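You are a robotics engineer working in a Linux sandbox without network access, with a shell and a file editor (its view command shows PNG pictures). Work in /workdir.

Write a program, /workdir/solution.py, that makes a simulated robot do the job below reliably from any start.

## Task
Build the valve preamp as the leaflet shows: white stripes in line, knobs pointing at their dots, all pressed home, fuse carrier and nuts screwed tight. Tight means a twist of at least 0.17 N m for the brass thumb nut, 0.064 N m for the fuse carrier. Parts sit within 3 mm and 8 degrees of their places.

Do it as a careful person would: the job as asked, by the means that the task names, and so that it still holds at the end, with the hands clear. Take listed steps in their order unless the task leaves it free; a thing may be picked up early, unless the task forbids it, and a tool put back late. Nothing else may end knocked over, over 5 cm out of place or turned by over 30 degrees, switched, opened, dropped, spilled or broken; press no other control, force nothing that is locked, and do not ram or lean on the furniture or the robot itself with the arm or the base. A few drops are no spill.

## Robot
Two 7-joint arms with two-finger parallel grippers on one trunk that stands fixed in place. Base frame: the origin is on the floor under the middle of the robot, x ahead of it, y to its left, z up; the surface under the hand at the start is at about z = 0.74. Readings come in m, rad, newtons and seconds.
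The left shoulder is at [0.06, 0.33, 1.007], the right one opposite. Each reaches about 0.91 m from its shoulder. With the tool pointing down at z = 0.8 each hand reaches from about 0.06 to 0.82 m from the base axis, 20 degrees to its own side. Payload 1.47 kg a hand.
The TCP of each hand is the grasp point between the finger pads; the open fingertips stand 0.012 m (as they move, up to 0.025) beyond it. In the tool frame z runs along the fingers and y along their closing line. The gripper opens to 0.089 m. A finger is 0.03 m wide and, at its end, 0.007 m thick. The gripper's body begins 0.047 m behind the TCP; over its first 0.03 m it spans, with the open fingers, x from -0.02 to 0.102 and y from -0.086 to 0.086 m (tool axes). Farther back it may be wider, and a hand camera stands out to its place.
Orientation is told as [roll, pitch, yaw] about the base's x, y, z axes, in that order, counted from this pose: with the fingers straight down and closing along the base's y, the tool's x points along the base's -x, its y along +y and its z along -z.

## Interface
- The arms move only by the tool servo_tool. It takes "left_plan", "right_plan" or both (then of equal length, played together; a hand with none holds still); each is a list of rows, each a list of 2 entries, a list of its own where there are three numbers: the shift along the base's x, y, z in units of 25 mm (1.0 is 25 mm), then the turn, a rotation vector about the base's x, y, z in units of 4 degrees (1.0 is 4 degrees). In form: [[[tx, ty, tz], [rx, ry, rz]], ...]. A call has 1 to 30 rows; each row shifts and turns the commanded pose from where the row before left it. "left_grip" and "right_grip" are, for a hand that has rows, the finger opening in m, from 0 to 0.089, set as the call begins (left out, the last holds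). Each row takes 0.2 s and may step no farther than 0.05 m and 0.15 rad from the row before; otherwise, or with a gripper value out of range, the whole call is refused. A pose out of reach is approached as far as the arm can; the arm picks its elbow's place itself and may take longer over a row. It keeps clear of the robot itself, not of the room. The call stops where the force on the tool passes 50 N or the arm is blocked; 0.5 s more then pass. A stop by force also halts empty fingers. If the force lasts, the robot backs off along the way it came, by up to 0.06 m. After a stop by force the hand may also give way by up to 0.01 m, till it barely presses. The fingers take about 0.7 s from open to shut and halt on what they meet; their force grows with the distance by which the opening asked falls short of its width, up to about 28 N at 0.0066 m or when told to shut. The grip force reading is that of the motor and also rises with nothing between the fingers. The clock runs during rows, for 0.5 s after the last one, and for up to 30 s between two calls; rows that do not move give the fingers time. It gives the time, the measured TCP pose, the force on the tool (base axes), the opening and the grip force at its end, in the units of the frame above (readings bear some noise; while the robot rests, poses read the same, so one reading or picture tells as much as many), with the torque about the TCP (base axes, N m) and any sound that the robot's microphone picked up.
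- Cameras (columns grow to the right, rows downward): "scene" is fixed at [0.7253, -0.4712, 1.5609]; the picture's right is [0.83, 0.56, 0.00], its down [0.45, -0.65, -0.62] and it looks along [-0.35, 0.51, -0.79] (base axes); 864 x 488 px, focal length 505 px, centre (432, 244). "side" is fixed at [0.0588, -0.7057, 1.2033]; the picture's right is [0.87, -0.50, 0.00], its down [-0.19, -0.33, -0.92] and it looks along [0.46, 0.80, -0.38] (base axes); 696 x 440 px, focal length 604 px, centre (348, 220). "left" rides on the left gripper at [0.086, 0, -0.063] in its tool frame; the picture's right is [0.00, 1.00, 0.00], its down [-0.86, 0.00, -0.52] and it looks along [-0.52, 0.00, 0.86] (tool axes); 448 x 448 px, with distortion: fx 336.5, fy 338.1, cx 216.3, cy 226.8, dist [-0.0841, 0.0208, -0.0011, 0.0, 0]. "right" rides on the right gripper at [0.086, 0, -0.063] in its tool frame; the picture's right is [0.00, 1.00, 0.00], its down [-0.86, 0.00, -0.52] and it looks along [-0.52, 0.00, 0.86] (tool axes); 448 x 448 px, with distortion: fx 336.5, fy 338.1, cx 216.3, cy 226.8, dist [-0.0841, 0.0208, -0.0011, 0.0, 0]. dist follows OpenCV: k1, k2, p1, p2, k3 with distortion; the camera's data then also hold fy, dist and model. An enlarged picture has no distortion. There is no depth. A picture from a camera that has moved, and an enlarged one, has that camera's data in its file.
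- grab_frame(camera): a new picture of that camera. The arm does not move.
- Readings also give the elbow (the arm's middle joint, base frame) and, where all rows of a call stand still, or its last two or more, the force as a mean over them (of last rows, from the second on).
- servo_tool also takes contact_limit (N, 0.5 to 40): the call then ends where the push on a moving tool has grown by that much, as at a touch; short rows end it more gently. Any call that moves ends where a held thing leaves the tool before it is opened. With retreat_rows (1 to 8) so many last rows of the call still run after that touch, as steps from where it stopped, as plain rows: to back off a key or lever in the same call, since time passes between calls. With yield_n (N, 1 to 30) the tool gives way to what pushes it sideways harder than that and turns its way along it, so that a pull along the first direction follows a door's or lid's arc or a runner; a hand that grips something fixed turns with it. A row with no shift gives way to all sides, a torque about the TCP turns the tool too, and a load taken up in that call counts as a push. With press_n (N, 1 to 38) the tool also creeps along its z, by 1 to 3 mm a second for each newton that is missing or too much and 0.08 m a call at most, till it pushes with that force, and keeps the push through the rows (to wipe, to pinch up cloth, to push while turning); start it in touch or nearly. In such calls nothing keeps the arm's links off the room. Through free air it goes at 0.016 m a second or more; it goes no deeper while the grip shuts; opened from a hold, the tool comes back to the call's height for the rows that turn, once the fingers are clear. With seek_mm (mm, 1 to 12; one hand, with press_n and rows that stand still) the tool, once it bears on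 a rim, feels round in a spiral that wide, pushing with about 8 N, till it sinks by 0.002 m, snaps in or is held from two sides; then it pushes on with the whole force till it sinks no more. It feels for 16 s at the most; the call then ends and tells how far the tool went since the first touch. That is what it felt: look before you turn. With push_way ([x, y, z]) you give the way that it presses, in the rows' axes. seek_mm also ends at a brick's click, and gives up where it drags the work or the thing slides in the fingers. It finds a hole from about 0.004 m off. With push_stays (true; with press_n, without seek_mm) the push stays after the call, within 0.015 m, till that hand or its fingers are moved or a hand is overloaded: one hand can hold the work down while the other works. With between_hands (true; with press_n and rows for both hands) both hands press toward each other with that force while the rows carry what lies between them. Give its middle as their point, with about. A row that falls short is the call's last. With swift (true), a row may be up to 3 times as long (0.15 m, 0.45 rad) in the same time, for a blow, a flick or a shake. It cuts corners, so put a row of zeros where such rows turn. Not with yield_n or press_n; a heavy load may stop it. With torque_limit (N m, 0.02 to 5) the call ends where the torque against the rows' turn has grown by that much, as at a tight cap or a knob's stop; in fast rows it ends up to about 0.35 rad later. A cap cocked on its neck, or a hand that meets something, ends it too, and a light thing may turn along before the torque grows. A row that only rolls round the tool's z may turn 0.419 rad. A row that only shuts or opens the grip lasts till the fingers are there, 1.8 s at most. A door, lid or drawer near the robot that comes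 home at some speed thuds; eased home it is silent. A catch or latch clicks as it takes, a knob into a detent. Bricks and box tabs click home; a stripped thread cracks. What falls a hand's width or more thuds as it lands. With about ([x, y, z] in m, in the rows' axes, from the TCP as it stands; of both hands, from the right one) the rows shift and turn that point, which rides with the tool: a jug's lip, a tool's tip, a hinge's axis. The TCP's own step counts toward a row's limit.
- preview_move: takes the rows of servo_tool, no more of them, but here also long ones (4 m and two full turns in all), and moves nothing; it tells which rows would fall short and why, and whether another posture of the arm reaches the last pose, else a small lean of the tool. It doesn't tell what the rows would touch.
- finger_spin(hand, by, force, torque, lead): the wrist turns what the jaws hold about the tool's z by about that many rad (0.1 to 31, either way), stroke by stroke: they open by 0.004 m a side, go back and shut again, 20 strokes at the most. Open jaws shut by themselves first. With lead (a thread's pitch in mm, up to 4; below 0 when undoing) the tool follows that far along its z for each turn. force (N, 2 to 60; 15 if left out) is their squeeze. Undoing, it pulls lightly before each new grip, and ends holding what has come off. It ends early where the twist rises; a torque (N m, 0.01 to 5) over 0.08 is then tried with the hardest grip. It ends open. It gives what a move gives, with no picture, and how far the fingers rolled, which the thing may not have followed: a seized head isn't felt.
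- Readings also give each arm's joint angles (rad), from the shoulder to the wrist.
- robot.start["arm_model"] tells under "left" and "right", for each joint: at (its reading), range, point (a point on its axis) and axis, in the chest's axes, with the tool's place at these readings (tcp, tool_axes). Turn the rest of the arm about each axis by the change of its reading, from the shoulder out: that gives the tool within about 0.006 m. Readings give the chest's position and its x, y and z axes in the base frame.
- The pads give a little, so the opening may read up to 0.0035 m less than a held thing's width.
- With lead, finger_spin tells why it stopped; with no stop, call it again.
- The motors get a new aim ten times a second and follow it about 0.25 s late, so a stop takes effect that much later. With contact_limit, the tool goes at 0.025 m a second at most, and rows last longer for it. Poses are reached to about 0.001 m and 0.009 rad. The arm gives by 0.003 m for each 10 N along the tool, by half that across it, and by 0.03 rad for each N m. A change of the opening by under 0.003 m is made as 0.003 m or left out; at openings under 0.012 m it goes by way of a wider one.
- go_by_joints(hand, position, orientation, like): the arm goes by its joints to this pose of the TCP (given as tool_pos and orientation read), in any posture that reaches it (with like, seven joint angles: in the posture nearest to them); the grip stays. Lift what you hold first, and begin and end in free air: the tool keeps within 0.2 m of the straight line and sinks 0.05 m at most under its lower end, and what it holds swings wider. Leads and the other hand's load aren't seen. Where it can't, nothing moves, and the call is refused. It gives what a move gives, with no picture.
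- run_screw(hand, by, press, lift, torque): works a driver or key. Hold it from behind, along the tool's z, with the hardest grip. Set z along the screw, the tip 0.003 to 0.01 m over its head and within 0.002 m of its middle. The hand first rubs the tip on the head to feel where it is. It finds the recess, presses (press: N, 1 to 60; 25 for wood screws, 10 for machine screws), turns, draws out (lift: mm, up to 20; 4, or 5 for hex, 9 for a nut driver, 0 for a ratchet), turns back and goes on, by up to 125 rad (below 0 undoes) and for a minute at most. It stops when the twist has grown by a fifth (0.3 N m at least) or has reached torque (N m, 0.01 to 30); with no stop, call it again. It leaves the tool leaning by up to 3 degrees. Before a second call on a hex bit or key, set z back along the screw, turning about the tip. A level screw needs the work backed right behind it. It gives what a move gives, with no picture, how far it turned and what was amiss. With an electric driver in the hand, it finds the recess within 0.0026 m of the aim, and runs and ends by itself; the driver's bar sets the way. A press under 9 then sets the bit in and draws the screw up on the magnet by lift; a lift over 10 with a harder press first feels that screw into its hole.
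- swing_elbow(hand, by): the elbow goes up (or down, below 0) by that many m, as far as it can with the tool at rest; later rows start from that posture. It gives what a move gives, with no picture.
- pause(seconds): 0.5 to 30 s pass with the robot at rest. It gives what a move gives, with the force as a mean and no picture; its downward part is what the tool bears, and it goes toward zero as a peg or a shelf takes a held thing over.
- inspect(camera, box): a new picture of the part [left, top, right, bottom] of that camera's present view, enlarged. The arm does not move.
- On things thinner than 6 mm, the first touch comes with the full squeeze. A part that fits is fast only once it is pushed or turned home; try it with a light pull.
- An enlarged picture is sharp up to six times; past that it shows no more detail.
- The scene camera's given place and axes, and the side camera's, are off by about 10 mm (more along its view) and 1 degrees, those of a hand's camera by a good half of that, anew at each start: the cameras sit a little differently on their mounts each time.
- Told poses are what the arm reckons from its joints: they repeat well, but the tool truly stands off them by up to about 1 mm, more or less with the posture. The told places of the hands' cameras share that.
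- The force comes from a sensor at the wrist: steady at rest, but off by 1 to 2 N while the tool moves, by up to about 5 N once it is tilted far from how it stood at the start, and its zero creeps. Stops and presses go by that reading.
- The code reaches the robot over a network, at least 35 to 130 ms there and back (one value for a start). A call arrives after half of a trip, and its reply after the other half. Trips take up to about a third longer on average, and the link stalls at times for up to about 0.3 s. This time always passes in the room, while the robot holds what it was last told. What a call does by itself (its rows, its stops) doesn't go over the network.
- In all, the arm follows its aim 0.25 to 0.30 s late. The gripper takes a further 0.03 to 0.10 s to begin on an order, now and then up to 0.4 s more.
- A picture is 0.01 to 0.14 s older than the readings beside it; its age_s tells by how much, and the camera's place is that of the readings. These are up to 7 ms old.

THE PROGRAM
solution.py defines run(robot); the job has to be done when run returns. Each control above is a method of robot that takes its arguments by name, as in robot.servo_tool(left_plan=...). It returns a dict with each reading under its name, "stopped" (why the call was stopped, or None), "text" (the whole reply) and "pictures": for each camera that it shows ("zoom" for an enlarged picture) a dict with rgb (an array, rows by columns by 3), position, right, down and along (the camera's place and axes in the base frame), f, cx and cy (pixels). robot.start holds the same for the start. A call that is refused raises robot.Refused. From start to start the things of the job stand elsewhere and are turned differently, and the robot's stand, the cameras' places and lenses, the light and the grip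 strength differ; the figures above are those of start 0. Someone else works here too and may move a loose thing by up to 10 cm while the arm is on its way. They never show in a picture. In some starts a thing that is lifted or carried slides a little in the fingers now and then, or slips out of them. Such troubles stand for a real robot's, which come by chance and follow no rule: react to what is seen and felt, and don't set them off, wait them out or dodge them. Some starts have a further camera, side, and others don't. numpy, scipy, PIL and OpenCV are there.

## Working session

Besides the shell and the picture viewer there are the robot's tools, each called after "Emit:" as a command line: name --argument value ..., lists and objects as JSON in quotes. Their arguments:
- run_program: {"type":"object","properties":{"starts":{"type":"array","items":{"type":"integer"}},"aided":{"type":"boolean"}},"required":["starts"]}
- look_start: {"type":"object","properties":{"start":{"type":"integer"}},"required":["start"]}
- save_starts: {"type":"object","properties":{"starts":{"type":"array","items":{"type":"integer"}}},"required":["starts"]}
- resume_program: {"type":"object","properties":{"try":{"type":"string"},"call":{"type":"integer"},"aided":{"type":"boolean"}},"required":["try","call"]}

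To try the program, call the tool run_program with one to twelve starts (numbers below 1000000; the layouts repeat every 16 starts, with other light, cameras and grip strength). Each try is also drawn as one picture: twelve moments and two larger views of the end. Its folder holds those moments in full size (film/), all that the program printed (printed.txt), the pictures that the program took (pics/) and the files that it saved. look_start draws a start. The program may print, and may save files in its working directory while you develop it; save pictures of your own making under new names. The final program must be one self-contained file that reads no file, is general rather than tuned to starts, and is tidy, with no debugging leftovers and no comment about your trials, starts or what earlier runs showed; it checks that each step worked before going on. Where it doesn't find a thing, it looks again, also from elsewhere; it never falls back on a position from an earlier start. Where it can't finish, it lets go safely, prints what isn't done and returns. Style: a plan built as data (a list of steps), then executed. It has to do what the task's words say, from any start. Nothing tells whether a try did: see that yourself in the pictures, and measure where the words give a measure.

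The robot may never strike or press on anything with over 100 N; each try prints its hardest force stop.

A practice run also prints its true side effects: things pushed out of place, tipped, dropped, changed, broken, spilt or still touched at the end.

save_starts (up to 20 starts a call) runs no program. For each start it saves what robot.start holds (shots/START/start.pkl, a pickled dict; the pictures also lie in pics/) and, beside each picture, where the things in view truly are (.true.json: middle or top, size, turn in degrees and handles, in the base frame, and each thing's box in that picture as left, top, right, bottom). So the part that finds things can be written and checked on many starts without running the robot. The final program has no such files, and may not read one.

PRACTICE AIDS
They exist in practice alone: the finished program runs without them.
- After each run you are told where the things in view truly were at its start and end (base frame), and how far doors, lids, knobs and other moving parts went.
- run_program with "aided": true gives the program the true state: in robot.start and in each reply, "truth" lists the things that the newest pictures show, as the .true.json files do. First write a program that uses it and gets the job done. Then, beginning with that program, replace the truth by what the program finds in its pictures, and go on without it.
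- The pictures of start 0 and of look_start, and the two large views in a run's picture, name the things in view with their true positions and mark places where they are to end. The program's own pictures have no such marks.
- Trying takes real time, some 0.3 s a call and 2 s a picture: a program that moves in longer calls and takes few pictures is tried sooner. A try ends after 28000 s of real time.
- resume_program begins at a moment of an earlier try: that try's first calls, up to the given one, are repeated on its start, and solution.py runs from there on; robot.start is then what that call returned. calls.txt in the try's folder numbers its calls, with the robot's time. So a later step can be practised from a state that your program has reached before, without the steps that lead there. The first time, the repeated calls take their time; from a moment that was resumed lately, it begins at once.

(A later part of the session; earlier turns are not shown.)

```bash
cd /workdir && ls && wc -l src/* && cat build.sh lg.sh && cat src/a_geometry.py src/b_arm.py
```

```text
build.sh
data
dev
ds.py
exp
last.sh
lg.sh
mk.sh
mont.py
pics
runs
short.sh
shots
solution.py
src
start0
v
  107 src/a_geometry.py
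  185 src/b_arm.py
  148 src/c_hand.py
  172 src/d_sight.py
  163 src/e_shapes.py
   90 src/f_search.py
  211 src/g_scene.py
  260 src/h_plan.py
  178 src/i_look.py
  276 src/j_job.py
 1790 total
#!/bin/bash
# build.sh [dev [extra file]]: concatenates src into solution.py
cd /workdir; cat src/*.py > solution.py
if [ "$1" = dev ]; then cat dev/wrap.py $2 >> solution.py; fi
python -c "import ast;ast.parse(open('/workdir/solution.py').read())"
#!/bin/bash
# lg.sh START [lo hi]: the log of the newest run of a start; without a range only the headlines
d=$(ls -d /workdir/runs/*_start$1 | sort | tail -1)
if [ -z "$2" ]; then grep -v '^\[[0-9]* [0-9]*s\]     ' $d/log.txt | grep -v '^guard \[' | cut -c1-200
else awk -v a=$2 -v b=$3 '{split($1,x,"["); n=x[2]+0; if (n>=a && n<=b) print}' $d/log.txt | sed -e 's/the force on the tool changed.*/TOUCH/' -e 's/it sank and bears again, or is held from two sides/SANK/' -e 's/the [a-z]* tool went since the first touch/went/' -e 's/^\(\[[0-9]*\) [0-9]*s\]  */\1] /' -e 's/servo //' -e "s/'//g" | cut -c1-210; fi
"""Builds the valve preamp shown on the leaflet with a two-armed robot.

The hand cameras are calibrated on the chassis, then used to find every part. Each step of
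PLAN brings one part to its place, by way of other resting places where the part has to be
stood up or passed to the other arm, and is checked by touch, sound and sight.
"""
import re
from dataclasses import dataclass, field

import cv2
import numpy as np
from scipy import ndimage

# ---------------------------------------------------------------- geometry

MM = 0.001
DEG = np.pi / 180
UP = np.array([0.0, 0.0, 1.0])
FINGERS_DOWN = np.diag([-1.0, 1.0, -1.0])


def unit(v):
    return v / (np.linalg.norm(v, axis=-1, keepdims=True) + 1e-12)


def wrap(angle):
    return (angle + np.pi) % (2 * np.pi) - np.pi


def rotation(vector):
    """Rotation matrices of rotation vectors, of any leading shape."""
    v = np.asarray(vector, float)
    angle = np.linalg.norm(v, axis=-1)[..., None, None] + 1e-12
    k = np.zeros(v.shape + (3,))
    k[..., 2, 1], k[..., 0, 2], k[..., 1, 0] = v[..., 0], v[..., 1], v[..., 2]
    k = (k - np.swapaxes(k, -1, -2)) / angle
    return np.eye(3) + np.sin(angle) * k + (1 - np.cos(angle)) * (k @ k)


def rotation_vector(R):
    """The inverse of rotation, for turns short of half a turn."""
    v = np.stack([R[..., 2, 1] - R[..., 1, 2], R[..., 0, 2] - R[..., 2, 0], R[..., 1, 0] - R[..., 0, 1]], -1)
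    angle = np.arctan2(np.linalg.norm(v, axis=-1), np.trace(R, axis1=-2, axis2=-1) - 1)
    return unit(v) * angle[..., None]


def about_z(angle):
    return rotation(np.asarray(angle, float)[..., None] * UP)


def swing(a, b):
    """The shortest rotation that takes the unit vector a to b."""
    normal = np.cross(a, b) + [1e-9, 0, 0]
    angle = np.arctan2(np.linalg.norm(normal, axis=-1), np.sum(a * b, -1))
    return rotation(unit(normal) * angle[..., None])


def frame(R=np.eye(3), p=(0, 0, 0)):
    p = np.asarray(p, float)
    T = np.zeros(np.broadcast_shapes(R.shape[:-2], p.shape[:-1]) + (4, 4))
    T[..., :3, :3], T[..., :3, 3], T[..., 3, 3] = R, p, 1
    return T


def level(x, y, z, yaw):
    return frame(about_z(yaw), (x, y, z))


def inverse(T):
    R = np.swapaxes(T[..., :3, :3], -1, -2)
    return frame(R, -(R @ T[..., :3, 3:])[..., 0])


def moved(T, shift):
    return frame(T[..., :3, :3], T[..., :3, 3] + shift)


def apply(T, points):
    """Points (n, 3) through one frame or a stack of frames."""
    return np.asarray(points) @ np.swapaxes(T[..., :3, :3], -1, -2) + T[..., None, :3, 3]


def point(T, *local):
    return T[..., :3, :3] @ np.array(local, float) + T[..., :3, 3]


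def heading(T):
    return np.arctan2(T[..., 1, 0], T[..., 0, 0])


def distance(a, b):
    return np.linalg.norm(np.subtract(a, b), axis=-1)


def tool_pose(position, yaw, lean=(0, 0, 0)):
    """Fingers down, turned by yaw, then tilted by the level rotation vector lean."""
    return frame(rotation(lean) @ about_z(yaw) @ FINGERS_DOWN, position)


def yaw_and_lean(T):
    tilt = swing(-UP, T[..., :3, 2])
    return heading(np.swapaxes(tilt, -1, -2) @ T[..., :3, :3] @ FINGERS_DOWN), rotation_vector(tilt)


def tilt_of(T):
    """The angle of a tool's fingers from straight down."""
    return np.arccos(np.clip(-T[..., 2, 2], -1, 1))


# ---------------------------------------------------------------- the arm and the room it needs

TABLE = 0.74
MAT = TABLE + 0.012
HOME_POSTURE = np.array([-0.5, -0.5, 0.0, 2.0, 0.0, 1.64, 0.0])
FULL_OPENING = 0.089
PAD_HALF_WIDTH = 0.016
PAD_LENGTH = 0.037
CAMERA_MOUNT = frame(np.array([[0, 1, 0], [-0.8552, 0, -0.5183], [-0.5183, 0, 0.8552]]).T, (0.086, 0, -0.063))


class Arm:
    """Kinematics of one arm; follow() moves the joints the way the servo does."""

    def __init__(self, model, chest):
        self.at = np.array(model['at'])
        self.low, self.high = np.array(model['range']).T
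        self.points = np.array(model['point'])
        self.axes = unit(np.array(model['axis']))
        self.tool = frame(np.array(model['tool_axes']).T, model['tcp'])
        self.chest = chest
        self.shoulder = point(chest, *self.points[0])

    def forward(self, q):
        """The tool's frame, and a point and the axis of each joint."""
        R = rotation((q - self.at)[:, None] * self.axes)
        chain = frame(R, self.points - (R @ self.points[..., None])[..., 0])
        chain[0] = self.chest @ chain[0]
        for j in range(1, 7):
            chain[j] = chain[j - 1] @ chain[j]
        points = (chain[:, :3, :3] @ self.points[..., None])[..., 0] + chain[:, :3, 3]
        return chain[-1] @ self.tool, points, (chain[:, :3, :3] @ self.axes[..., None])[..., 0]

    def follow(self, q, poses, room):
        """The joints at the end of these tool poses, or None if the arm can't go that way."""
        low, high = np.minimum(self.low + 0.12, q - 0.03), np.maximum(self.high - 0.12, q + 0.03)
        forearm = []
        for goal in poses:
            for _ in range(6):
                T, points, axes = self.forward(q)
                error = np.r_[goal[:3, 3] - T[:3, 3], 0.3 * rotation_vector(goal[:3, :3] @ T[:3, :3].T)]
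                if np.linalg.norm(error) < 1.5 * MM:
                    break
                J = np.c_[np.cross(axes, T[:3, 3] - points), 0.3 * axes]
                q = q + np.clip(J @ np.linalg.solve(J.T @ J + 1e-4 * np.eye(6), error), -0.2, 0.2)
            else:
                return None
            if np.any(q < low) or np.any(q > high):
                return None
            forearm.append(np.linspace(points[3], points[5], 5))
        return None if room.overlap(np.array(forearm), 0.065).any() else q

    def spare_reach(self, T):
        """How much farther the arm could stretch, or cross to the other arm's side."""
        along = T[..., :3, 2]
        wrist = T[..., :3, 3] - 0.247 * along
        axial = np.sum((wrist - self.shoulder) * along, -1)
        radial = distance(wrist - axial[..., None] * along, self.shoulder)
        side = np.sign(self.shoulder[1])
        crossing = 0.27 + np.minimum(side * wrist[..., 1], side * T[..., 1, 3])
        return np.minimum(0.649 - np.hypot(axial, radial - 0.076), crossing)


def finger_angle(opening):
    return np.arcsin((opening / 2 - 0.009) / 0.055)


def tip_depth(opening):
    """How far the fingertips stand beyond the TCP."""
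    return 0.055 * np.cos(finger_angle(opening)) - 0.030


def grid(*axes):
    return np.stack(np.meshgrid(*axes, indexing='ij'), -1).reshape(-1, len(axes))


def finger_balls(opening):
    """Rows of x, y, z, radius in the tool's frame that cover both fingers."""
    face, tip, bend = opening / 2, tip_depth(opening), finger_angle(opening) + 24.5 * DEG
    elbow = np.array([0, 0.035 + 0.052 * np.sin(bend), -0.091 + 0.052 * np.cos(bend), 0.009])
    finger = np.vstack([
        grid([-PAD_HALF_WIDTH, PAD_HALF_WIDTH], [face, face + 0.007], [tip], [0]),
        grid(np.linspace(-0.0125, 0.0125, 5), [face + 0.0035], [tip - 0.0035], [0.0035]),
        grid([-0.0125, 0.0125], [face + 0.0035], tip - np.array([0.012, 0.023, 0.035]), [0.0035]),
        grid([-0.0065, 0, 0.0065], [face + 0.010], tip - np.array([0.0135, 0.025, 0.037]), [0.0035]),
        np.linspace([0, face + 0.011, tip - 0.045, 0.009], elbow, 6),
        np.linspace(elbow, [0, 0.035, -0.091, 0.009], 4)[1:3]])
    return np.vstack([finger, finger * [1, -1, 1, 1]])


HOUSING_BALLS = np.vstack([
    grid([-0.015, 0, 0.015], np.linspace(-0.039, 0.039, 5), [-0.056], [0.013]),
    grid([-0.012, 0.012], [-0.03, 0, 0.03], [-0.085, -0.12], [0.023]),
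    grid([-0.05], [-0.011, 0.011], [-0.088, -0.112], [0.011]),
    grid([0.082, 0.099], [-0.009, 0.009], [-0.08], [0.015]),
    [[0.094, 0, -0.072, 0.014], [0.094, 0, -0.092, 0.016], [0.06, 0, -0.105, 0.014]],
    grid([0], [0], [-0.16, -0.2, -0.25], [0.055])])


def hand_balls(opening):
    return np.vstack([finger_balls(opening), HOUSING_BALLS])


def prism(T, half_x, half_y, top, rounding=0.0, slope=0.0):
    """A solid with upright sides, from the table up to a top that may rise along its x."""
    return [T[0, 3], T[1, 3], heading(T), half_x, half_y, rounding, top, slope]


STRAY_THINGS = prism(np.eye(4), 2, 2, MAT + 0.05)


class Room:
    """Everything on the table as prisms, so that the way straight up is always free."""

    def __init__(self, prisms):
        self.prisms = np.array(prisms, np.float32).reshape(-1, 8)

    def overlap(self, points, radius=0.0):
        """How far balls at these points would have to rise to be clear of everything."""
        shape = np.shape(points)[:-1]
        if not np.size(points):
            return np.zeros(shape)
        x, y, z = np.reshape(points, (-1, 3)).T.astype(np.float32)
        radius = np.broadcast_to(np.float32(radius), shape).ravel()
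        bottom, widest = z - radius, radius.max()
        rise = np.maximum(np.float32(TABLE) - bottom, 0)
        reach = np.hypot(*self.prisms[:, 3:5].T) + self.prisms[:, 5] + widest
        close = np.all((self.prisms[:, :2] + reach[:, None] > [x.min(), y.min()])
                       & (self.prisms[:, :2] - reach[:, None] < [x.max(), y.max()]), 1)
        for (cx, cy, yaw, half_x, half_y, rounding, top, slope), far in zip(self.prisms[close], reach[close]):
            k = np.flatnonzero((bottom < top + slope * (half_x + widest)) & (abs(x - cx) < far) & (abs(y - cy) < far))
            if len(k):
                c, s, dx, dy = np.cos(yaw), np.sin(yaw), x[k] - cx, y[k] - cy
                u, v = dx * c + dy * s, dy * c - dx * s
                gap = np.hypot(np.maximum(abs(u) - half_x, 0), np.maximum(abs(v) - half_y, 0)) - rounding
                bulge = np.sqrt(np.maximum(radius[k] ** 2 - np.maximum(gap, 0) ** 2, 0) * (1 + slope ** 2))
                needed = top + slope * np.clip(u, -half_x, half_x) + bulge - z[k]
                rise[k] = np.maximum(rise[k], needed * (gap <= radius[k]))
        return rise.reshape(shape)

    def height(self, points):
        """The height of what is uppermost at these places."""
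        return self.overlap(points * [1, 1, 0])

    def lift(self, T, balls, margin):
        """How far each frame of T would have to rise for its balls (x, y, z, radius) to keep this margin."""
        return self.overlap(apply(T, balls[..., :3]), balls[..., 3] + margin).max(-1)

    def in_sight(self, points, eye):
        """Which of the points can be seen from the eye."""
        steps = np.r_[0.003, 0.006, np.arange(0.01, 0.2, 0.008)][:, None, None]
        return self.overlap(points + np.minimum(steps, distance(eye, points)[:, None]) * unit(eye - points)).max(0) == 0


def straight(start, goal, step=0.03, turn=0.13, extra_yaw=0.0):
    """Tool poses from just after start to goal."""
    (yaw, lean), (goal_yaw, goal_lean) = yaw_and_lean(start), yaw_and_lean(goal)
    spin = wrap(goal_yaw - yaw) + extra_yaw
    count = int(max(distance(start[:3, 3], goal[:3, 3]) / step, (abs(spin) + distance(lean, goal_lean)) / turn)) + 1
    t = np.arange(1, count + 1) / count
    position = start[:3, 3] + t[:, None] * (goal[:3, 3] - start[:3, 3])
    return tool_pose(position, yaw + t * spin, lean + t[:, None] * (goal_lean - lean))


def route(arm, q, start, goal, balls, room):
    """Tool poses over the room's things from start to goal and the joints there, or None."""
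    spin = wrap(yaw_and_lean(goal)[0] - yaw_and_lean(start)[0])
    middle = (start[:3, 3] + goal[:3, 3]) / 2
    inward = unit((arm.shoulder - middle) * [1, 0.5, 0])
    for bulge in (0, 0.08, -0.08, 0.16):
        for extra_yaw in (0, -2 * np.pi * np.sign(spin)):
            line = np.concatenate([start[None], straight(start, goal, 0.02, 0.11, extra_yaw)])
            line = moved(line, bulge * np.sin(np.linspace(0, np.pi, len(line)))[:, None] * inward)
            lift = np.maximum(room.lift(line, balls, 0.018), Room([STRAY_THINGS]).lift(line, balls, 0))
            height = ndimage.maximum_filter1d(line[:, 2, 3] + lift, 3)
            line[:, 2, 3] = np.minimum(np.maximum.accumulate(height), np.maximum.accumulate(height[::-1])[::-1])
            corners = [start, *line, goal]
            poses = np.concatenate([straight(a, b) for a, b in zip(corners, corners[1:])])
            if arm.spare_reach(poses).min() > 0.005:
                end = arm.follow(q, poses, room)
                if end is not None:
                    return poses, end
    return None
```

```bash
cd /workdir && cat src/c_hand.py src/d_sight.py
```

```text
# ---------------------------------------------------------------- moving a hand and taking pictures

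class Trouble(Exception):
    """Something didn't go as planned; the step is tried again after a new look."""


class Link:
    """The robot, and its newest readings."""

    def __init__(self, robot):
        self.robot = robot
        self.readings = robot.start

    def call(self, control, **arguments):
        try:
            reply = getattr(self.robot, control)(**arguments)
        except self.robot.Refused as refusal:
            raise Trouble(f'{control} was refused: {refusal}') from None
        if 'left_tool_pos' in reply:
            self.readings = reply
        return reply


class Hand:
    """One arm with its gripper and camera."""

    def __init__(self, link, side):
        start = link.robot.start
        self.link, self.side = link, side
        self.arm = Arm(start['arm_model'][side], frame(np.array(start['chest axes']).T, start['chest position']))
        self.home = self.arm.forward(HOME_POSTURE)[0]
        self.lens = start['pictures'][side]
        self.mount_error = np.zeros(7)
        self.load = np.zeros((0, 4))

    def reading(self, name):
        return np.array(self.link.readings[f'{self.side}_{name}'])

    @property
    def pose(self):
        roll, pitch, yaw = self.reading('orientation')
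        R = about_z(yaw) @ rotation([0, pitch, 0]) @ rotation([roll, 0, 0]) @ FINGERS_DOWN
        return frame(R, self.reading('tool_pos'))

    @property
    def joints(self):
        return self.reading('joint angles')

    @property
    def opening(self):
        return float(self.reading('grip_width'))

    @property
    def balls(self):
        return np.vstack([hand_balls(self.opening), self.load])

    def load_now(self):
        """The force and the torque on the tool."""
        return np.r_[self.reading('contact_force'), self.reading('wrist_torque')]

    def play(self, poses=(), grip=None, wait=0, rest=1, **options):
        """Goes through the poses after `wait` still rows and before `rest` more; gives the last reply."""
        chain = [self.pose] * (wait + 1) + list(poses)
        chain += chain[-1:] * rest
        rows = [[((b[:3, 3] - a[:3, 3]) / 0.025).tolist(),
                 (rotation_vector(b[:3, :3] @ a[:3, :3].T) / (4 * DEG)).tolist()] for a, b in zip(chain, chain[1:])]
        if grip is not None:
            options[f'{self.side}_grip'] = float(np.clip(grip, 0, FULL_OPENING))
        for first in range(0, len(rows), 30):
            reply = self.link.call('servo_tool', **{f'{self.side}_plan': rows[first:first + 30]}, **options)
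            if reply['stopped']:
                break
        return reply

    def move(self, poses, **options):
        """A move through free air, which nothing should stop."""
        reply = self.play(poses, **options)
        if reply['stopped']:
            raise Trouble(f'the {self.side} hand was stopped: {reply["stopped"]}')
        if distance(self.pose[:3, 3], poses[-1][:3, 3]) > 0.008:
            raise Trouble(f'the {self.side} hand fell short')

    def settle(self, goal):
        """Takes out what is left of the error at a pose."""
        for _ in range(2):
            turn = rotation_vector(goal[:3, :3] @ self.pose[:3, :3].T)
            if distance(self.pose[:3, 3], goal[:3, 3]) < 0.6 * MM and np.linalg.norm(turn) < 0.4 * DEG:
                break
            self.move(straight(self.pose, goal, 0.012))

    def grip(self, opening):
        self.play(grip=opening, rest=5)

    def feel(self, goal, limit, step=0.005):
        """Goes straight to the goal; True if a touch ended the move before it."""
        reply = self.play(straight(self.pose, goal, step), contact_limit=limit)
        if reply['stopped'] and 'force on the tool changed' not in reply['stopped']:
            raise Trouble(f'the {self.side} hand was stopped: {reply["stopped"]}')
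        return bool(reply['stopped'])

    def travel(self, goal, room, **options):
        way = route(self.arm, self.joints, self.pose, goal, self.balls, room)
        if way is None:
            raise Trouble(f'the {self.side} hand has no way there')
        self.move(way[0], **options)

    def park(self, room):
        """Brings the arm home, out of the other's way, and into its usual posture."""
        if np.abs(self.joints - HOME_POSTURE).max() < 0.15:
            return
        way = route(self.arm, self.joints, self.pose, self.home, self.balls, room)
        if way is None:
            self.play(straight(self.pose, moved(self.pose, max(1.08 - self.pose[2, 3], 0) * UP)))
        else:
            self.move(way[0])
        yaw = float(yaw_and_lean(self.home)[0])
        self.link.call('go_by_joints', hand=self.side, position=self.home[:3, 3].tolist(),
                       orientation=[0.0, 0.0, yaw], like=HOME_POSTURE.tolist())

    def picture(self, box):
        shot = self.link.call('inspect', camera=self.side, box=[int(edge) for edge in box])['pictures']['zoom']
        return View(shot, self)

    def zoom(self, target, size):
        """An enlarged picture of a square of this size round the target."""
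        local = point(inverse(self.pose @ CAMERA_MOUNT @ small_motion(self.mount_error)), *target)
        width, focal = self.lens['rgb'].shape[1], self.lens['f']
        half = min(max(focal * size / 2 / local[2], width / 12), width / 2)
        centre = np.clip(local[:2] / local[2] * focal + (self.lens['cx'], self.lens['cy']), half, width - half)
        return self.picture(np.r_[centre - half, centre + half])

    def tiles(self):
        """The whole view in four enlarged pictures."""
        width = self.lens['rgb'].shape[1]
        return [self.picture(np.r_[corner, corner + 0.53 * width]) for corner in grid(*[[0, 0.47 * width]] * 2)]


def small_motion(x):
    return frame(rotation(x[3:6]), x[:3])


def viewing_pose(eye, target, yaw):
    """The tool pose near this yaw that puts the camera at the eye and aims it at the target."""
    upright = about_z(yaw) @ FINGERS_DOWN
    R = swing(upright @ CAMERA_MOUNT[:3, 2], unit(np.subtract(target, eye))) @ upright
    return frame(R, eye - R @ CAMERA_MOUNT[:3, 3])


# ---------------------------------------------------------------- pictures, and fitting outlines to them

class View:
    """A picture from a hand's camera, and where it was taken from."""

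    def __init__(self, shot, hand):
        self.hand = hand
        self.told = frame(np.array([shot['right'], shot['down'], shot['along']]).T, shot['position'])
        self.told_focal, self.centre = shot['f'], np.array([shot['cx'], shot['cy']]) - 0.5
        self.image = cv2.GaussianBlur(np.sqrt(shot['rgb'].astype(np.float32) / 255 + 0.01), (0, 0), 0.8)
        self.grain = float(np.median(distance(self.image[::4, 2::4], self.image[::4, ::4])))
        self.tool, self.opening = hand.pose, hand.opening
        self.mask_fingers()

    def mask_fingers(self):
        self.clear = np.zeros(self.image.shape[:2], np.uint8)
        self.clear[3:-3, 3:-3] = 1
        for finger in np.split(finger_balls(self.opening), 2):
            swollen = finger[:, None, :3] + (finger[:, None, 3:] + 1.2 * MM) * np.r_[np.eye(3), -np.eye(3)]
            for piece in (swollen[:15], swollen[15:24], swollen[22:]):
                self.mask(piece.reshape(-1, 3))

    def mask(self, points):
        """Rules out what is behind a solid with these corners, given in the tool's frame."""
        corners = self.project(apply(self.tool, points))
        cv2.fillConvexPoly(self.clear, cv2.convexHull(np.clip(corners, -9999, 9999).astype(np.int32)), 0)

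    @property
    def pose(self):
        return self.told @ small_motion(self.hand.mount_error)

    @property
    def eye(self):
        return self.pose[:3, 3]

    @property
    def focal(self):
        return self.told_focal * (1 + self.hand.mount_error[6])

    def project(self, points):
        pose = self.pose
        local = (points - pose[:3, 3]) @ pose[:3, :3]
        return local[..., :2] / np.maximum(local[..., 2:], MM) * self.focal + self.centre

    def sample(self, pixels, picture=None):
        picture = self.image if picture is None else picture
        flat = pixels.reshape(len(pixels), -1, 2).astype(np.float32)
        values = cv2.remap(picture, flat, None, cv2.INTER_LINEAR, borderMode=cv2.BORDER_REPLICATE)
        return values.reshape(pixels.shape[:-1] + picture.shape[2:])

    def shows(self, points, room):
        """Which of the points are in the picture, behind neither a finger nor a thing of the room."""
        if not len(points):
            return np.zeros(0, bool)
        shown = self.sample(self.project(points), self.clear) > 0
        if room is not None and shown.any():
            shown[shown] = room.in_sight(points[shown], self.eye)
        return shown

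    def trace(self, shape, T, room):
        """The seen points of a shape's outline, their pixels, and the directions across it there."""
        points, tangents, seen = shape.outline(point(inverse(T), *self.eye))
        points, tangents = apply(T, points), tangents @ T[:3, :3].T
        seen = seen & self.shows(points, room)
        pixels = self.project(points[seen])
        ahead = unit(self.project(points[seen] + 0.1 * MM * tangents[seen]) - pixels)
        return points[seen], pixels, ahead[:, ::-1] * [-1, 1]


def edge_cues(view, shape, T, room, spread):
    """Edge strengths along short lines across the outline, and how fast each line's middle moves
    with the shape's pose and with the camera's mount, in units of the spread."""
    points, pixels, across = view.trace(shape, T, room)
    if not len(points):
        return np.zeros((0, len(OFFSETS))), np.zeros((0, 6)), np.zeros((0, 7))
    local = apply(inverse(view.pose), points)
    width = np.maximum(spread * view.focal / local[:, 2:], 0.9)
    line = pixels[:, None] + (width * (OFFSETS[:, None] + [-1 / 9, 0, 1 / 9]).ravel())[..., None] * across[:, None]
    half_step = (np.maximum(width / 12, 0.7) * across)[:, None]
    strength = distance(view.sample(line + half_step), view.sample(line - half_step)) * view.sample(line, view.clear)
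    strength = strength.reshape(len(points), -1, 3).max(2)
    strength = (strength / (strength.max(1, keepdims=True) + 0.015 + 2 * view.grain)) ** 3
    outward = np.sum(across * (pixels - view.centre), 1, keepdims=True)
    slope = np.c_[across * view.focal, -outward] / local[:, 2:] / width
    in_room = slope @ view.pose[:3, :3].T
    by_pose = np.c_[in_room, np.cross(points - point(T, *shape.middle), in_room)]
    return strength, by_pose, np.c_[-slope, -np.cross(local, slope), outward / width]


OFFSETS = np.linspace(-3, 3, 19)
MOUNT_DOUBT = np.r_[[6 * MM] * 3, [0.01] * 3, 0.006]


def fit(shape, T, views, doubt, spreads, room=None, calibrate=()):
    """The pose near T at which the shape's outline lies on the pictures' edges.

    doubt tells how far T may be off (x, y, z and turns about them, or a 6 x 6 matrix of such
    motions); the edges are sought within ever smaller spreads, given in mm. The mounts of the
    cameras on the hands in calibrate are corrected along with it.
    """
    motions = np.diag(doubt) if np.ndim(doubt) == 1 else doubt
    state = np.concatenate([np.zeros(6)] + [hand.mount_error / MOUNT_DOUBT for hand in calibrate])
    for spread in spreads:
        strengths, rates = [], []
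        for view in views:
            strength, by_pose, by_mount = edge_cues(view, shape, T, room, spread * MM)
            strengths.append(strength)
            rates.append(np.hstack([by_pose @ motions] + [by_mount * MOUNT_DOUBT * (hand is view.hand)
                                                          for hand in calibrate]))
        strength, rate, step = np.vstack(strengths), np.vstack(rates), np.zeros(len(state))
        for _ in range(6):
            weight = strength * np.exp(-0.5 * (OFFSETS - (rate @ step)[:, None]) ** 2)
            total = weight.sum(1) + 1e-9
            weighted = rate.T * total / (total + 0.25) / 4
            step = np.linalg.solve(weighted @ rate + np.eye(len(state)), weighted @ (weight @ OFFSETS / total) - state)
        state += step
        motion, middle = motions @ step[:6], point(T, *shape.middle)
        T = frame(rotation(motion[3:]), middle + motion[:3]) @ moved(T, -middle)
        for hand, error in zip(calibrate, state[6:].reshape(-1, 7)):
            hand.mount_error = error * MOUNT_DOUBT
    return T


def sharpness(across, along, grain):
    """Near 1 for a clear edge that runs the expected way, from the squared changes across and along it."""
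    return across / (across + 5 * along + (0.012 + 1.5 * grain) ** 2)


def edge_match(view, shape, T, room):
    """The sharpness of the picture at each seen point of the shape's outline."""
    points, pixels, across = view.trace(shape, T, room)
    if not len(points):
        return np.zeros(0)
    slack = np.maximum(0.5 * MM * view.focal / distance(points, view.eye), 1)[:, None]
    line = pixels[:, None] + (slack * np.linspace(-1, 1, 5))[..., None] * across[:, None]
    changes = (distance(view.sample(line + way[:, None]), view.sample(line - way[:, None])) ** 2
               for way in (across, across[:, ::-1] * [-1, 1]))
    return sharpness(*changes, view.grain).max(1)


COLOURS = ['red', 'yellow', 'blue', 'dark', 'white']


def ramp(x, low, high):
    return np.clip((x - low) / (high - low), 0, 1)


def colour_match(image):
    """How much each pixel of a view's image looks like each of COLOURS, from 0 to 1."""
    warm, cool = np.log(image[..., 0] / image[..., 1]), np.log(image[..., 2] / image[..., 1])
    bright = image.max(-1)
    red, blue = ramp(warm, 0.12, 0.28), ramp(cool, 0.1, 0.2)
    yellow = ramp(cool, -0.17, -0.33) * (1 - ramp(warm, 0.25, 0.4))
    dark = ramp(bright, 0.58, 0.38) * (1 - red) * (1 - blue)
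    white = ramp(warm, -0.19, -0.09) * ramp(cool, -0.11, -0.05) * ramp(bright, 0.4, 0.55) * (1 - red) * (1 - blue)
    return np.stack([red, yellow, blue, dark, white], -1)


def likeness(shape, T, views, room):
    """How well the pictures agree with the shape at T: from 0, not at all, to 1."""
    edges, colours = [np.full(12, 0.4)], [np.full(3, 0.5)]
    for view in views:
        edges.append(edge_match(view, shape, T, room))
        points, colour, seen = shape.patches(point(inverse(T), *view.eye))
        points = apply(T, points)
        seen = seen & view.shows(points, room)
        if seen.any():
            colours.append(colour_match(view.sample(view.project(points[seen])))[np.arange(seen.sum()), colour[seen]])
    edge, colour = np.concatenate(edges).mean(), np.concatenate(colours).mean()
    return edge * (0.45 + 0.55 * min(colour / 0.6, 1)) if len(colours) > 1 else edge
```

```bash
cd /workdir && cat src/e_shapes.py src/f_search.py
```

```text
# ---------------------------------------------------------------- shapes (measures in mm)

def ring(x, y, z, radius, count):
    """Points and tangents of a level circle."""
    angle = (np.arange(count) + 0.5) * 2 * np.pi / count
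    outward = np.c_[np.cos(angle), np.sin(angle), 0 * angle]
    return np.c_[np.array([x, y, z]) + radius * outward, np.cross(UP, outward)]


def line(a, b, count):
    return np.c_[np.linspace(a, b, 2 * count + 1)[1::2], np.tile(unit(np.subtract(b, a)), (count, 1))]


def rectangle(x0, x1, y0, y1, z, spacing):
    corners = np.array([[x0, y0, z], [x1, y0, z], [x1, y1, z], [x0, y1, z], [x0, y0, z]], float)
    return np.vstack([line(a, b, int(distance(a, b) / spacing) + 2) for a, b in zip(corners, corners[1:])])


class Flat:
    """A thing known by lines on its upper side."""

    def __init__(self, *lines):
        lines = np.vstack(lines)
        self.points, self.tangents = lines[:, :3] * MM, lines[:, 3:]
        self.middle = np.median(self.points[:, 2]) * UP

    def outline(self, eye):
        leading = np.shape(eye)[:-1] + self.points.shape
        return np.broadcast_to(self.points, leading), np.broadcast_to(self.tangents, leading), np.ones(leading[:-1], bool)

    def patches(self, eye):
        return np.zeros(np.shape(eye)[:-1] + (0, 3)), np.zeros(0, int), np.zeros(np.shape(eye)[:-1] + (0,), bool)


class Strip(Flat):
    """A level strip; as with a turned part, length is its extent along z and radius half its width."""

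    def __init__(self, half_span, radius, length, *lines):
        super().__init__(rectangle(-half_span, half_span, -radius, radius, length, 12), *lines)
        self.half_span, self.radius, self.length = half_span * MM, radius * MM, length * MM
        self.skin = grid(np.linspace(-half_span, half_span, 19), [-radius, 0, radius], [0, length]) * MM

    def prisms(self, T):
        return [prism(T, self.half_span, self.radius, T[2, 3] + self.length)]


class Turned:
    """A part made of drums (low, high, radius, colour) along its z, from its foot up.

    rings are further circles (z, radius) on it, and dome is a bulb (z, radius, height) on its top.
    """

    def __init__(self, drums, rings=(), dome=None):
        self.drums = np.array([drum[:3] for drum in drums]) * MM
        self.colours = [drum[3] for drum in drums]
        self.dome = None if dome is None else np.array(dome) * MM
        self.length = self.drums[-1, 1] if dome is None else self.dome[0] + self.dome[2]
        self.radius = self.drums[:, 2].max()
        bulk = [(high - low) * radius * (colour != 'glass') for low, high, radius, colour in drums]
        self.main = int(np.argmax(bulk))
        self.middle = UP * self.drums[self.main, :2].mean()
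        self.rims = Flat(*[ring(0, 0, z, radius, int(6 + radius)) for z, radius in rings])
        self.flanks = np.array([(z, radius) for low, high, radius in self.drums
                                for z in np.linspace(low, high, 2 * int((high - low) / 0.005) + 1)[1::2]])
        self.solid = self.drums.copy()
        self.solid[-1, 1] = self.length
        self.skin = np.vstack([ring(0, 0, z, radius, 10)[:, :3] for low, high, radius in self.solid
                               for z in np.linspace(low, high, 3)])

    def prisms(self, T):
        upright, lying, yaw = abs(T[2, 2]), np.hypot(*T[:2, 2]), np.arctan2(T[1, 2], T[0, 2])
        prisms = []
        for low, high, radius in self.solid:
            centre, half = point(T, 0, 0, (low + high) / 2), (high - low) / 2
            prisms.append(prism(level(*centre, yaw), half * lying, radius * (1 - upright),
                                centre[2] + half * upright + radius * lying, radius * upright))
        return prisms

    def hides(self, points, eye, drums):
        """Which points are behind one of the drums."""
        ray = eye[..., None, :] - points
        nearest = -np.sum(points[..., :2] * ray[..., :2], -1) / (np.sum(ray[..., :2] ** 2, -1) + 1e-12)
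        hidden = np.zeros(points.shape[:-1], bool)
        for low, high, radius in drums:
            a, b = ((z - points[..., 2]) / (ray[..., 2] + 1e-12) for z in (low + 0.1 * MM, high - 0.1 * MM))
            leave = np.maximum(a, b)
            t = np.clip(nearest, np.maximum(np.minimum(a, b), 0), leave)[..., None]
            hidden |= (leave > 0) & (distance(points[..., :2], -t * ray[..., :2]) < radius - 0.45 * MM)
        return hidden

    def outline(self, eye):
        """Points and tangents of the edges, and which of them show, for eyes in the part's frame."""
        points, tangents, _ = ([piece] for piece in self.rims.outline(eye))
        z, radius = self.flanks.T
        bearing = np.arctan2(eye[..., 1:2], eye[..., :1])
        spread = np.arccos(np.minimum(radius / (np.hypot(eye[..., :1], eye[..., 1:2]) + 1e-9), 1))
        for angle in (bearing - spread, bearing + spread):
            points.append(np.stack([radius * np.cos(angle), radius * np.sin(angle), z + 0 * angle], -1))
            tangents.append(np.broadcast_to(UP, points[-1].shape))
        if self.dome is not None:
            centre, scale = self.dome[0] * UP, self.dome[[1, 1, 2]]
            circle, turn = ring(0, 0, 0, 1, 24), np.swapaxes(swing(UP, unit((eye - centre) / scale)), -1, -2)
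            points.append(circle[:, :3] @ turn * scale + centre)
            tangents.append(unit(circle[:, 3:] @ turn * scale))
        points, tangents = np.concatenate(points, -2), np.concatenate(tangents, -2)
        seen = ~self.hides(points, eye, self.drums[[colour != 'glass' for colour in self.colours]])
        if self.dome is not None:
            seen[..., -24:] &= points[..., -24:, 2] > self.dome[0] - MM
        return points, tangents, seen

    def patches(self, eye):
        """Points within the coloured drums, their colours, and which of them no other drum hides."""
        points, colours, seen = [], [], []
        for k, ((low, high, radius), colour) in enumerate(zip(self.drums, self.colours)):
            if colour != 'glass' and (high - low) * radius > 60 * MM ** 2:
                count = 3 + int((high - low) * radius / (30 * MM ** 2)) // 2
                angle = 2.4 * np.arange(count)
                inside = np.c_[0.45 * radius * np.c_[np.cos(angle), np.sin(angle)],
                               np.linspace(low, high, 2 * count + 1)[1::2]]
                points.append(np.broadcast_to(inside, np.shape(eye)[:-1] + inside.shape))
                colours += [COLOURS.index(colour)] * count
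                others = [drum for drum, other in zip(self.drums, self.colours) if other != colour and drum[2] > 5 * MM]
                seen.append(~self.hides(points[-1], eye, others))
        return np.concatenate(points, -2), np.array(colours), np.concatenate(seen, -1)


OCTAL_BASE = [(0, 13, 3.7, 'dark'), (13, 28.6, 15.5, 'dark')]
OCTAL_RINGS = [(0, 3.2), (13, 15.4), (28.6, 15.3)]
SMALL_VALVE = Turned(OCTAL_BASE + [(29, 63, 13.7, 'glass')], OCTAL_RINGS + [(59.7, 11), (63.5, 13)], (63, 13.6, 10.3))
LARGE_VALVE = Turned(OCTAL_BASE + [(32, 79, 16.4, 'glass')], OCTAL_RINGS + [(75.7, 13.5), (79.5, 15.6)], (79, 16.3, 10.3))
TRANSFORMER = Turned([OCTAL_BASE[0], (13, 21, 15.4, 'dark'), (23, 57, 17, 'red'), (57, 59, 15.1, 'red')],
                     [(0, 3.2), (13, 15.3), (21, 15.3), (23, 17), (57, 17), (59, 15.1)])
CAN = Turned([(0, 82.7, 18.8, 'white')], [(0, 18.7), (12, 18.8), (70.3, 18.8), (82.7, 18.4), (83, 5.5), (0, 17.5)])
CAPACITOR = Turned([(0, 10, 4, 'dark'), (11.5, 52, 15, 'blue'), (52, 54, 11.2, 'white')], [(11.5, 14.8), (52, 15), (54, 11.2)])
FUSE = Turned([(0, 21, 3.2, 'white'), (21, 37.6, 9.5, 'dark')], [(0, 2.6), (5.5, 3.2), (21, 3.2), (21, 9.5), (37.6, 9)])
NUT = Turned([(0.6, 15, 12.5, 'yellow'), (15, 16, 11.5, 'yellow')], [(0.6, 12.5), (15, 12.5), (16, 11.5), (0, 3.2)])
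KNOBS = {colour: Turned([(0.6, 17.8, 12.5, colour), (17.8, 18.8, 11.5, colour)], [(0.6, 12.5), (17.8, 12.5), (0, 3.4)])
         for colour in ('red', 'blue', 'yellow')}

OCTAL_SOCKETS = [(-70, 58), (0, 58), (70, 58), (-90, 0)]
CHASSIS_LINES = [
    *[ring(x, y, 64, 16.3, 20) for x, y in OCTAL_SOCKETS],
    *[ring(x, 0, 62, 14.7, 20) for x in (-25, 40)],
    ring(100, 0, 74, 8.8, 12),
    rectangle(59, 119.2, -78, -45.6, 54.3, 8),
    rectangle(-139.4, 139.4, -94.6, 94.6, 49, 20)]
CHASSIS = Flat(*CHASSIS_LINES)
CHASSIS_DETAIL = Flat(
    *CHASSIS_LINES,
    *[ring(x + dx, y + dy, 64, 1.4, 5) for x, y in OCTAL_SOCKETS for dx, dy in ring(0, 0, 0, 8.75, 8)[:, :2]],
    *[ring(x, 0, 62, 4.6, 10) for x in (-25, 40)],
    *[ring(x, -39, 50, 1.4, 6) for x in (-100, -45, 10)],
    ring(100, 0, 74, 4, 10))
GUARD = Strip(136, 20, 8, *[ring(x, 0, 8, 4, 8) for x in (-122, 122)],
              *[line((x + dx, -13, 8.5), (x + dx, 13, 8.5), 2) for x in range(-96, 97, 12) for dx in (-2.35, 2.35)])

# The mat with what is fixed on it: two racks (x, y, half length, top) and the leaflet's stand.
RACKS = [(-220, -5, 135, 16), (220, -40, 100, 24)]
RACK_HOLES = [(-220, y, 16) for y in (-110, -40, 30, 100)] + [(220, y, 24) for y in (-110, -40, 30)]
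BENCH = Flat(rectangle(-397, 397, -167, 357, 0, 25), line((-210, 160, 3), (210, 160, 3), 20),
             *[rectangle(x - 25, x + 25, y - half, y + half, top, 12) for x, y, half, top in RACKS])


# ---------------------------------------------------------------- searching the table

class Lookout:
    """The pictures taken from one spot, turned to look straight down and boiled down to maps:
    how sharp an edge is near for each of eight directions, then how well each colour matches."""

    SIZE, PIXEL, DIRECTIONS = 800, 1.4 * MM, 8

    def __init__(self, views):
        self.views, self.eye = views, views[0].eye
        self.focal = (self.eye[2] - MAT) / self.PIXEL
        self.maps = np.zeros((self.DIRECTIONS + len(COLOURS), self.SIZE, self.SIZE), np.int8)
        self.clear = np.zeros((self.SIZE, self.SIZE), bool)
        corners = np.c_[grid([-0.1, 0.1], [-0.1, 0.1]), [MAT - self.eye[2]] * 4] + self.eye
        for view in views:
            warp = cv2.getPerspectiveTransform(*(np.float32(camera.project(corners)) for camera in (view, self)))
            clear = cv2.warpPerspective(view.clear, warp, self.clear.shape, flags=cv2.INTER_NEAREST)
            left, top, width, height = cv2.boundingRect(clear)
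            box = np.s_[top:top + height, left:left + width]
            smooth = cv2.GaussianBlur(view.image, (0, 0), 0.35 * view.focal / self.focal)
            image = cv2.warpPerspective(smooth, warp, self.clear.shape, borderMode=cv2.BORDER_REPLICATE)[box]
            fresh = (clear[box] > 0) & ~self.clear[box]
            for layer, values in zip(self.maps, self.layers(image, view.grain)):
                layer[box][fresh] = 200 * (values[fresh] - 0.5)
            self.clear[box] |= fresh

    def layers(self, image, grain):
        dx, dy = (cv2.Sobel(image, cv2.CV_32F, *order, scale=0.25) for order in ((1, 0), (0, 1)))
        xx, xy, yy = ((a * b) @ np.ones(3, np.float32) for a, b in ((dx, dx), (dx, dy), (dy, dy)))
        for angle in np.arange(self.DIRECTIONS) * np.pi / self.DIRECTIONS:
            c, s = np.float32([np.cos(angle), np.sin(angle)])
            along = c * c * xx + 2 * c * s * xy + s * s * yy
            sharp = sharpness(xx + yy - along, along, grain + 0.025)
            yield cv2.GaussianBlur(cv2.dilate(sharp, np.ones((3, 3))), (0, 0), 0.8)
        yield from np.moveaxis(colour_match(image), -1, 0)

    def project(self, points):
        return (points[..., :2] - self.eye[:2]) * self.focal / (self.eye[2] - points[..., 2:]) + self.SIZE / 2

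    def index(self, points):
        """Where the points are in a flattened map."""
        return np.clip(np.rint(self.project(points)), 0, self.SIZE - 1).astype(np.int32) @ np.int32([1, self.SIZE])

    def scores(self, shape, turns, places):
        """Summed edge and colour clues, and their counts, for each turn of the shape round each of
        these places of its middle, which lie close together."""
        centre = places.mean(0)
        eye, into_room = (self.eye - centre) @ turns + shape.middle, np.swapaxes(turns, -1, -2)
        points, tangents, edge_seen = shape.outline(eye)
        points = (points - shape.middle) @ into_room + centre
        ahead = self.project(points + MM * tangents @ into_room) - self.project(points)
        directions = np.rint(np.arctan2(ahead[..., 1], ahead[..., 0]) / np.pi * self.DIRECTIONS) % self.DIRECTIONS
        patches, colours, patch_seen = shape.patches(eye)
        patches = (patches - shape.middle) @ into_room + centre
        shifts = self.index(places) - self.index(centre)
        result = []
        for spots, layer, seen in ((points, directions, edge_seen), (patches, self.DIRECTIONS + colours, patch_seen)):
            spots = (self.index(spots) + layer * self.SIZE ** 2).astype(np.int32)
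            sums = [self.maps.take(row[shown, None] + shifts, mode='clip').sum(0) for row, shown in zip(spots, seen)]
            result += [np.array(sums) / 200, np.repeat(seen.sum(1)[:, None], len(places), 1)]
        return np.array(result)


def search(shape, turns, places, lookouts, room, count):
    """The likeliest few (score, pose) of the shape, turned by one of turns, with its middle at one of places."""
    if isinstance(shape, Turned) and len(places):
        layer = Lookout.DIRECTIONS + COLOURS.index(shape.colours[shape.main])
        clues = np.array([lookout.maps[layer].take(lookout.index(places)) for lookout in lookouts], float)
        places = places[clues.sum(0) > -25 * (clues != 0).sum(0)]
    if not len(places):
        return []
    totals = np.zeros((4, len(turns), len(places)))
    cells = np.unique(np.c_[places[:, :2] // 0.07, places[:, 2] // 0.02], axis=0, return_inverse=True)[1].ravel()
    for lookout in lookouts:
        shown = lookout.clear.take(lookout.index(places))
        if room is not None and shown.any():
            shown[shown] = room.in_sight(places[shown] + 0.005 * UP, lookout.eye)
        for cell in np.unique(cells[shown]):
            chosen = np.flatnonzero(shown & (cells == cell))
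            totals[..., chosen] += lookout.scores(shape, turns, places[chosen])
    scores = (totals[0] - 15) / (totals[1] + 60) + 0.4 * totals[2] / (totals[3] + 8)
    best, found = scores.max(0), []
    while len(found) < count and best.max() > -1:
        k = best.argmax()
        turn = turns[scores[:, k].argmax()]
        found.append((best[k], frame(turn, places[k] - turn @ shape.middle)))
        best[distance(places, places[k]) < 0.02] = -1
    return found
```

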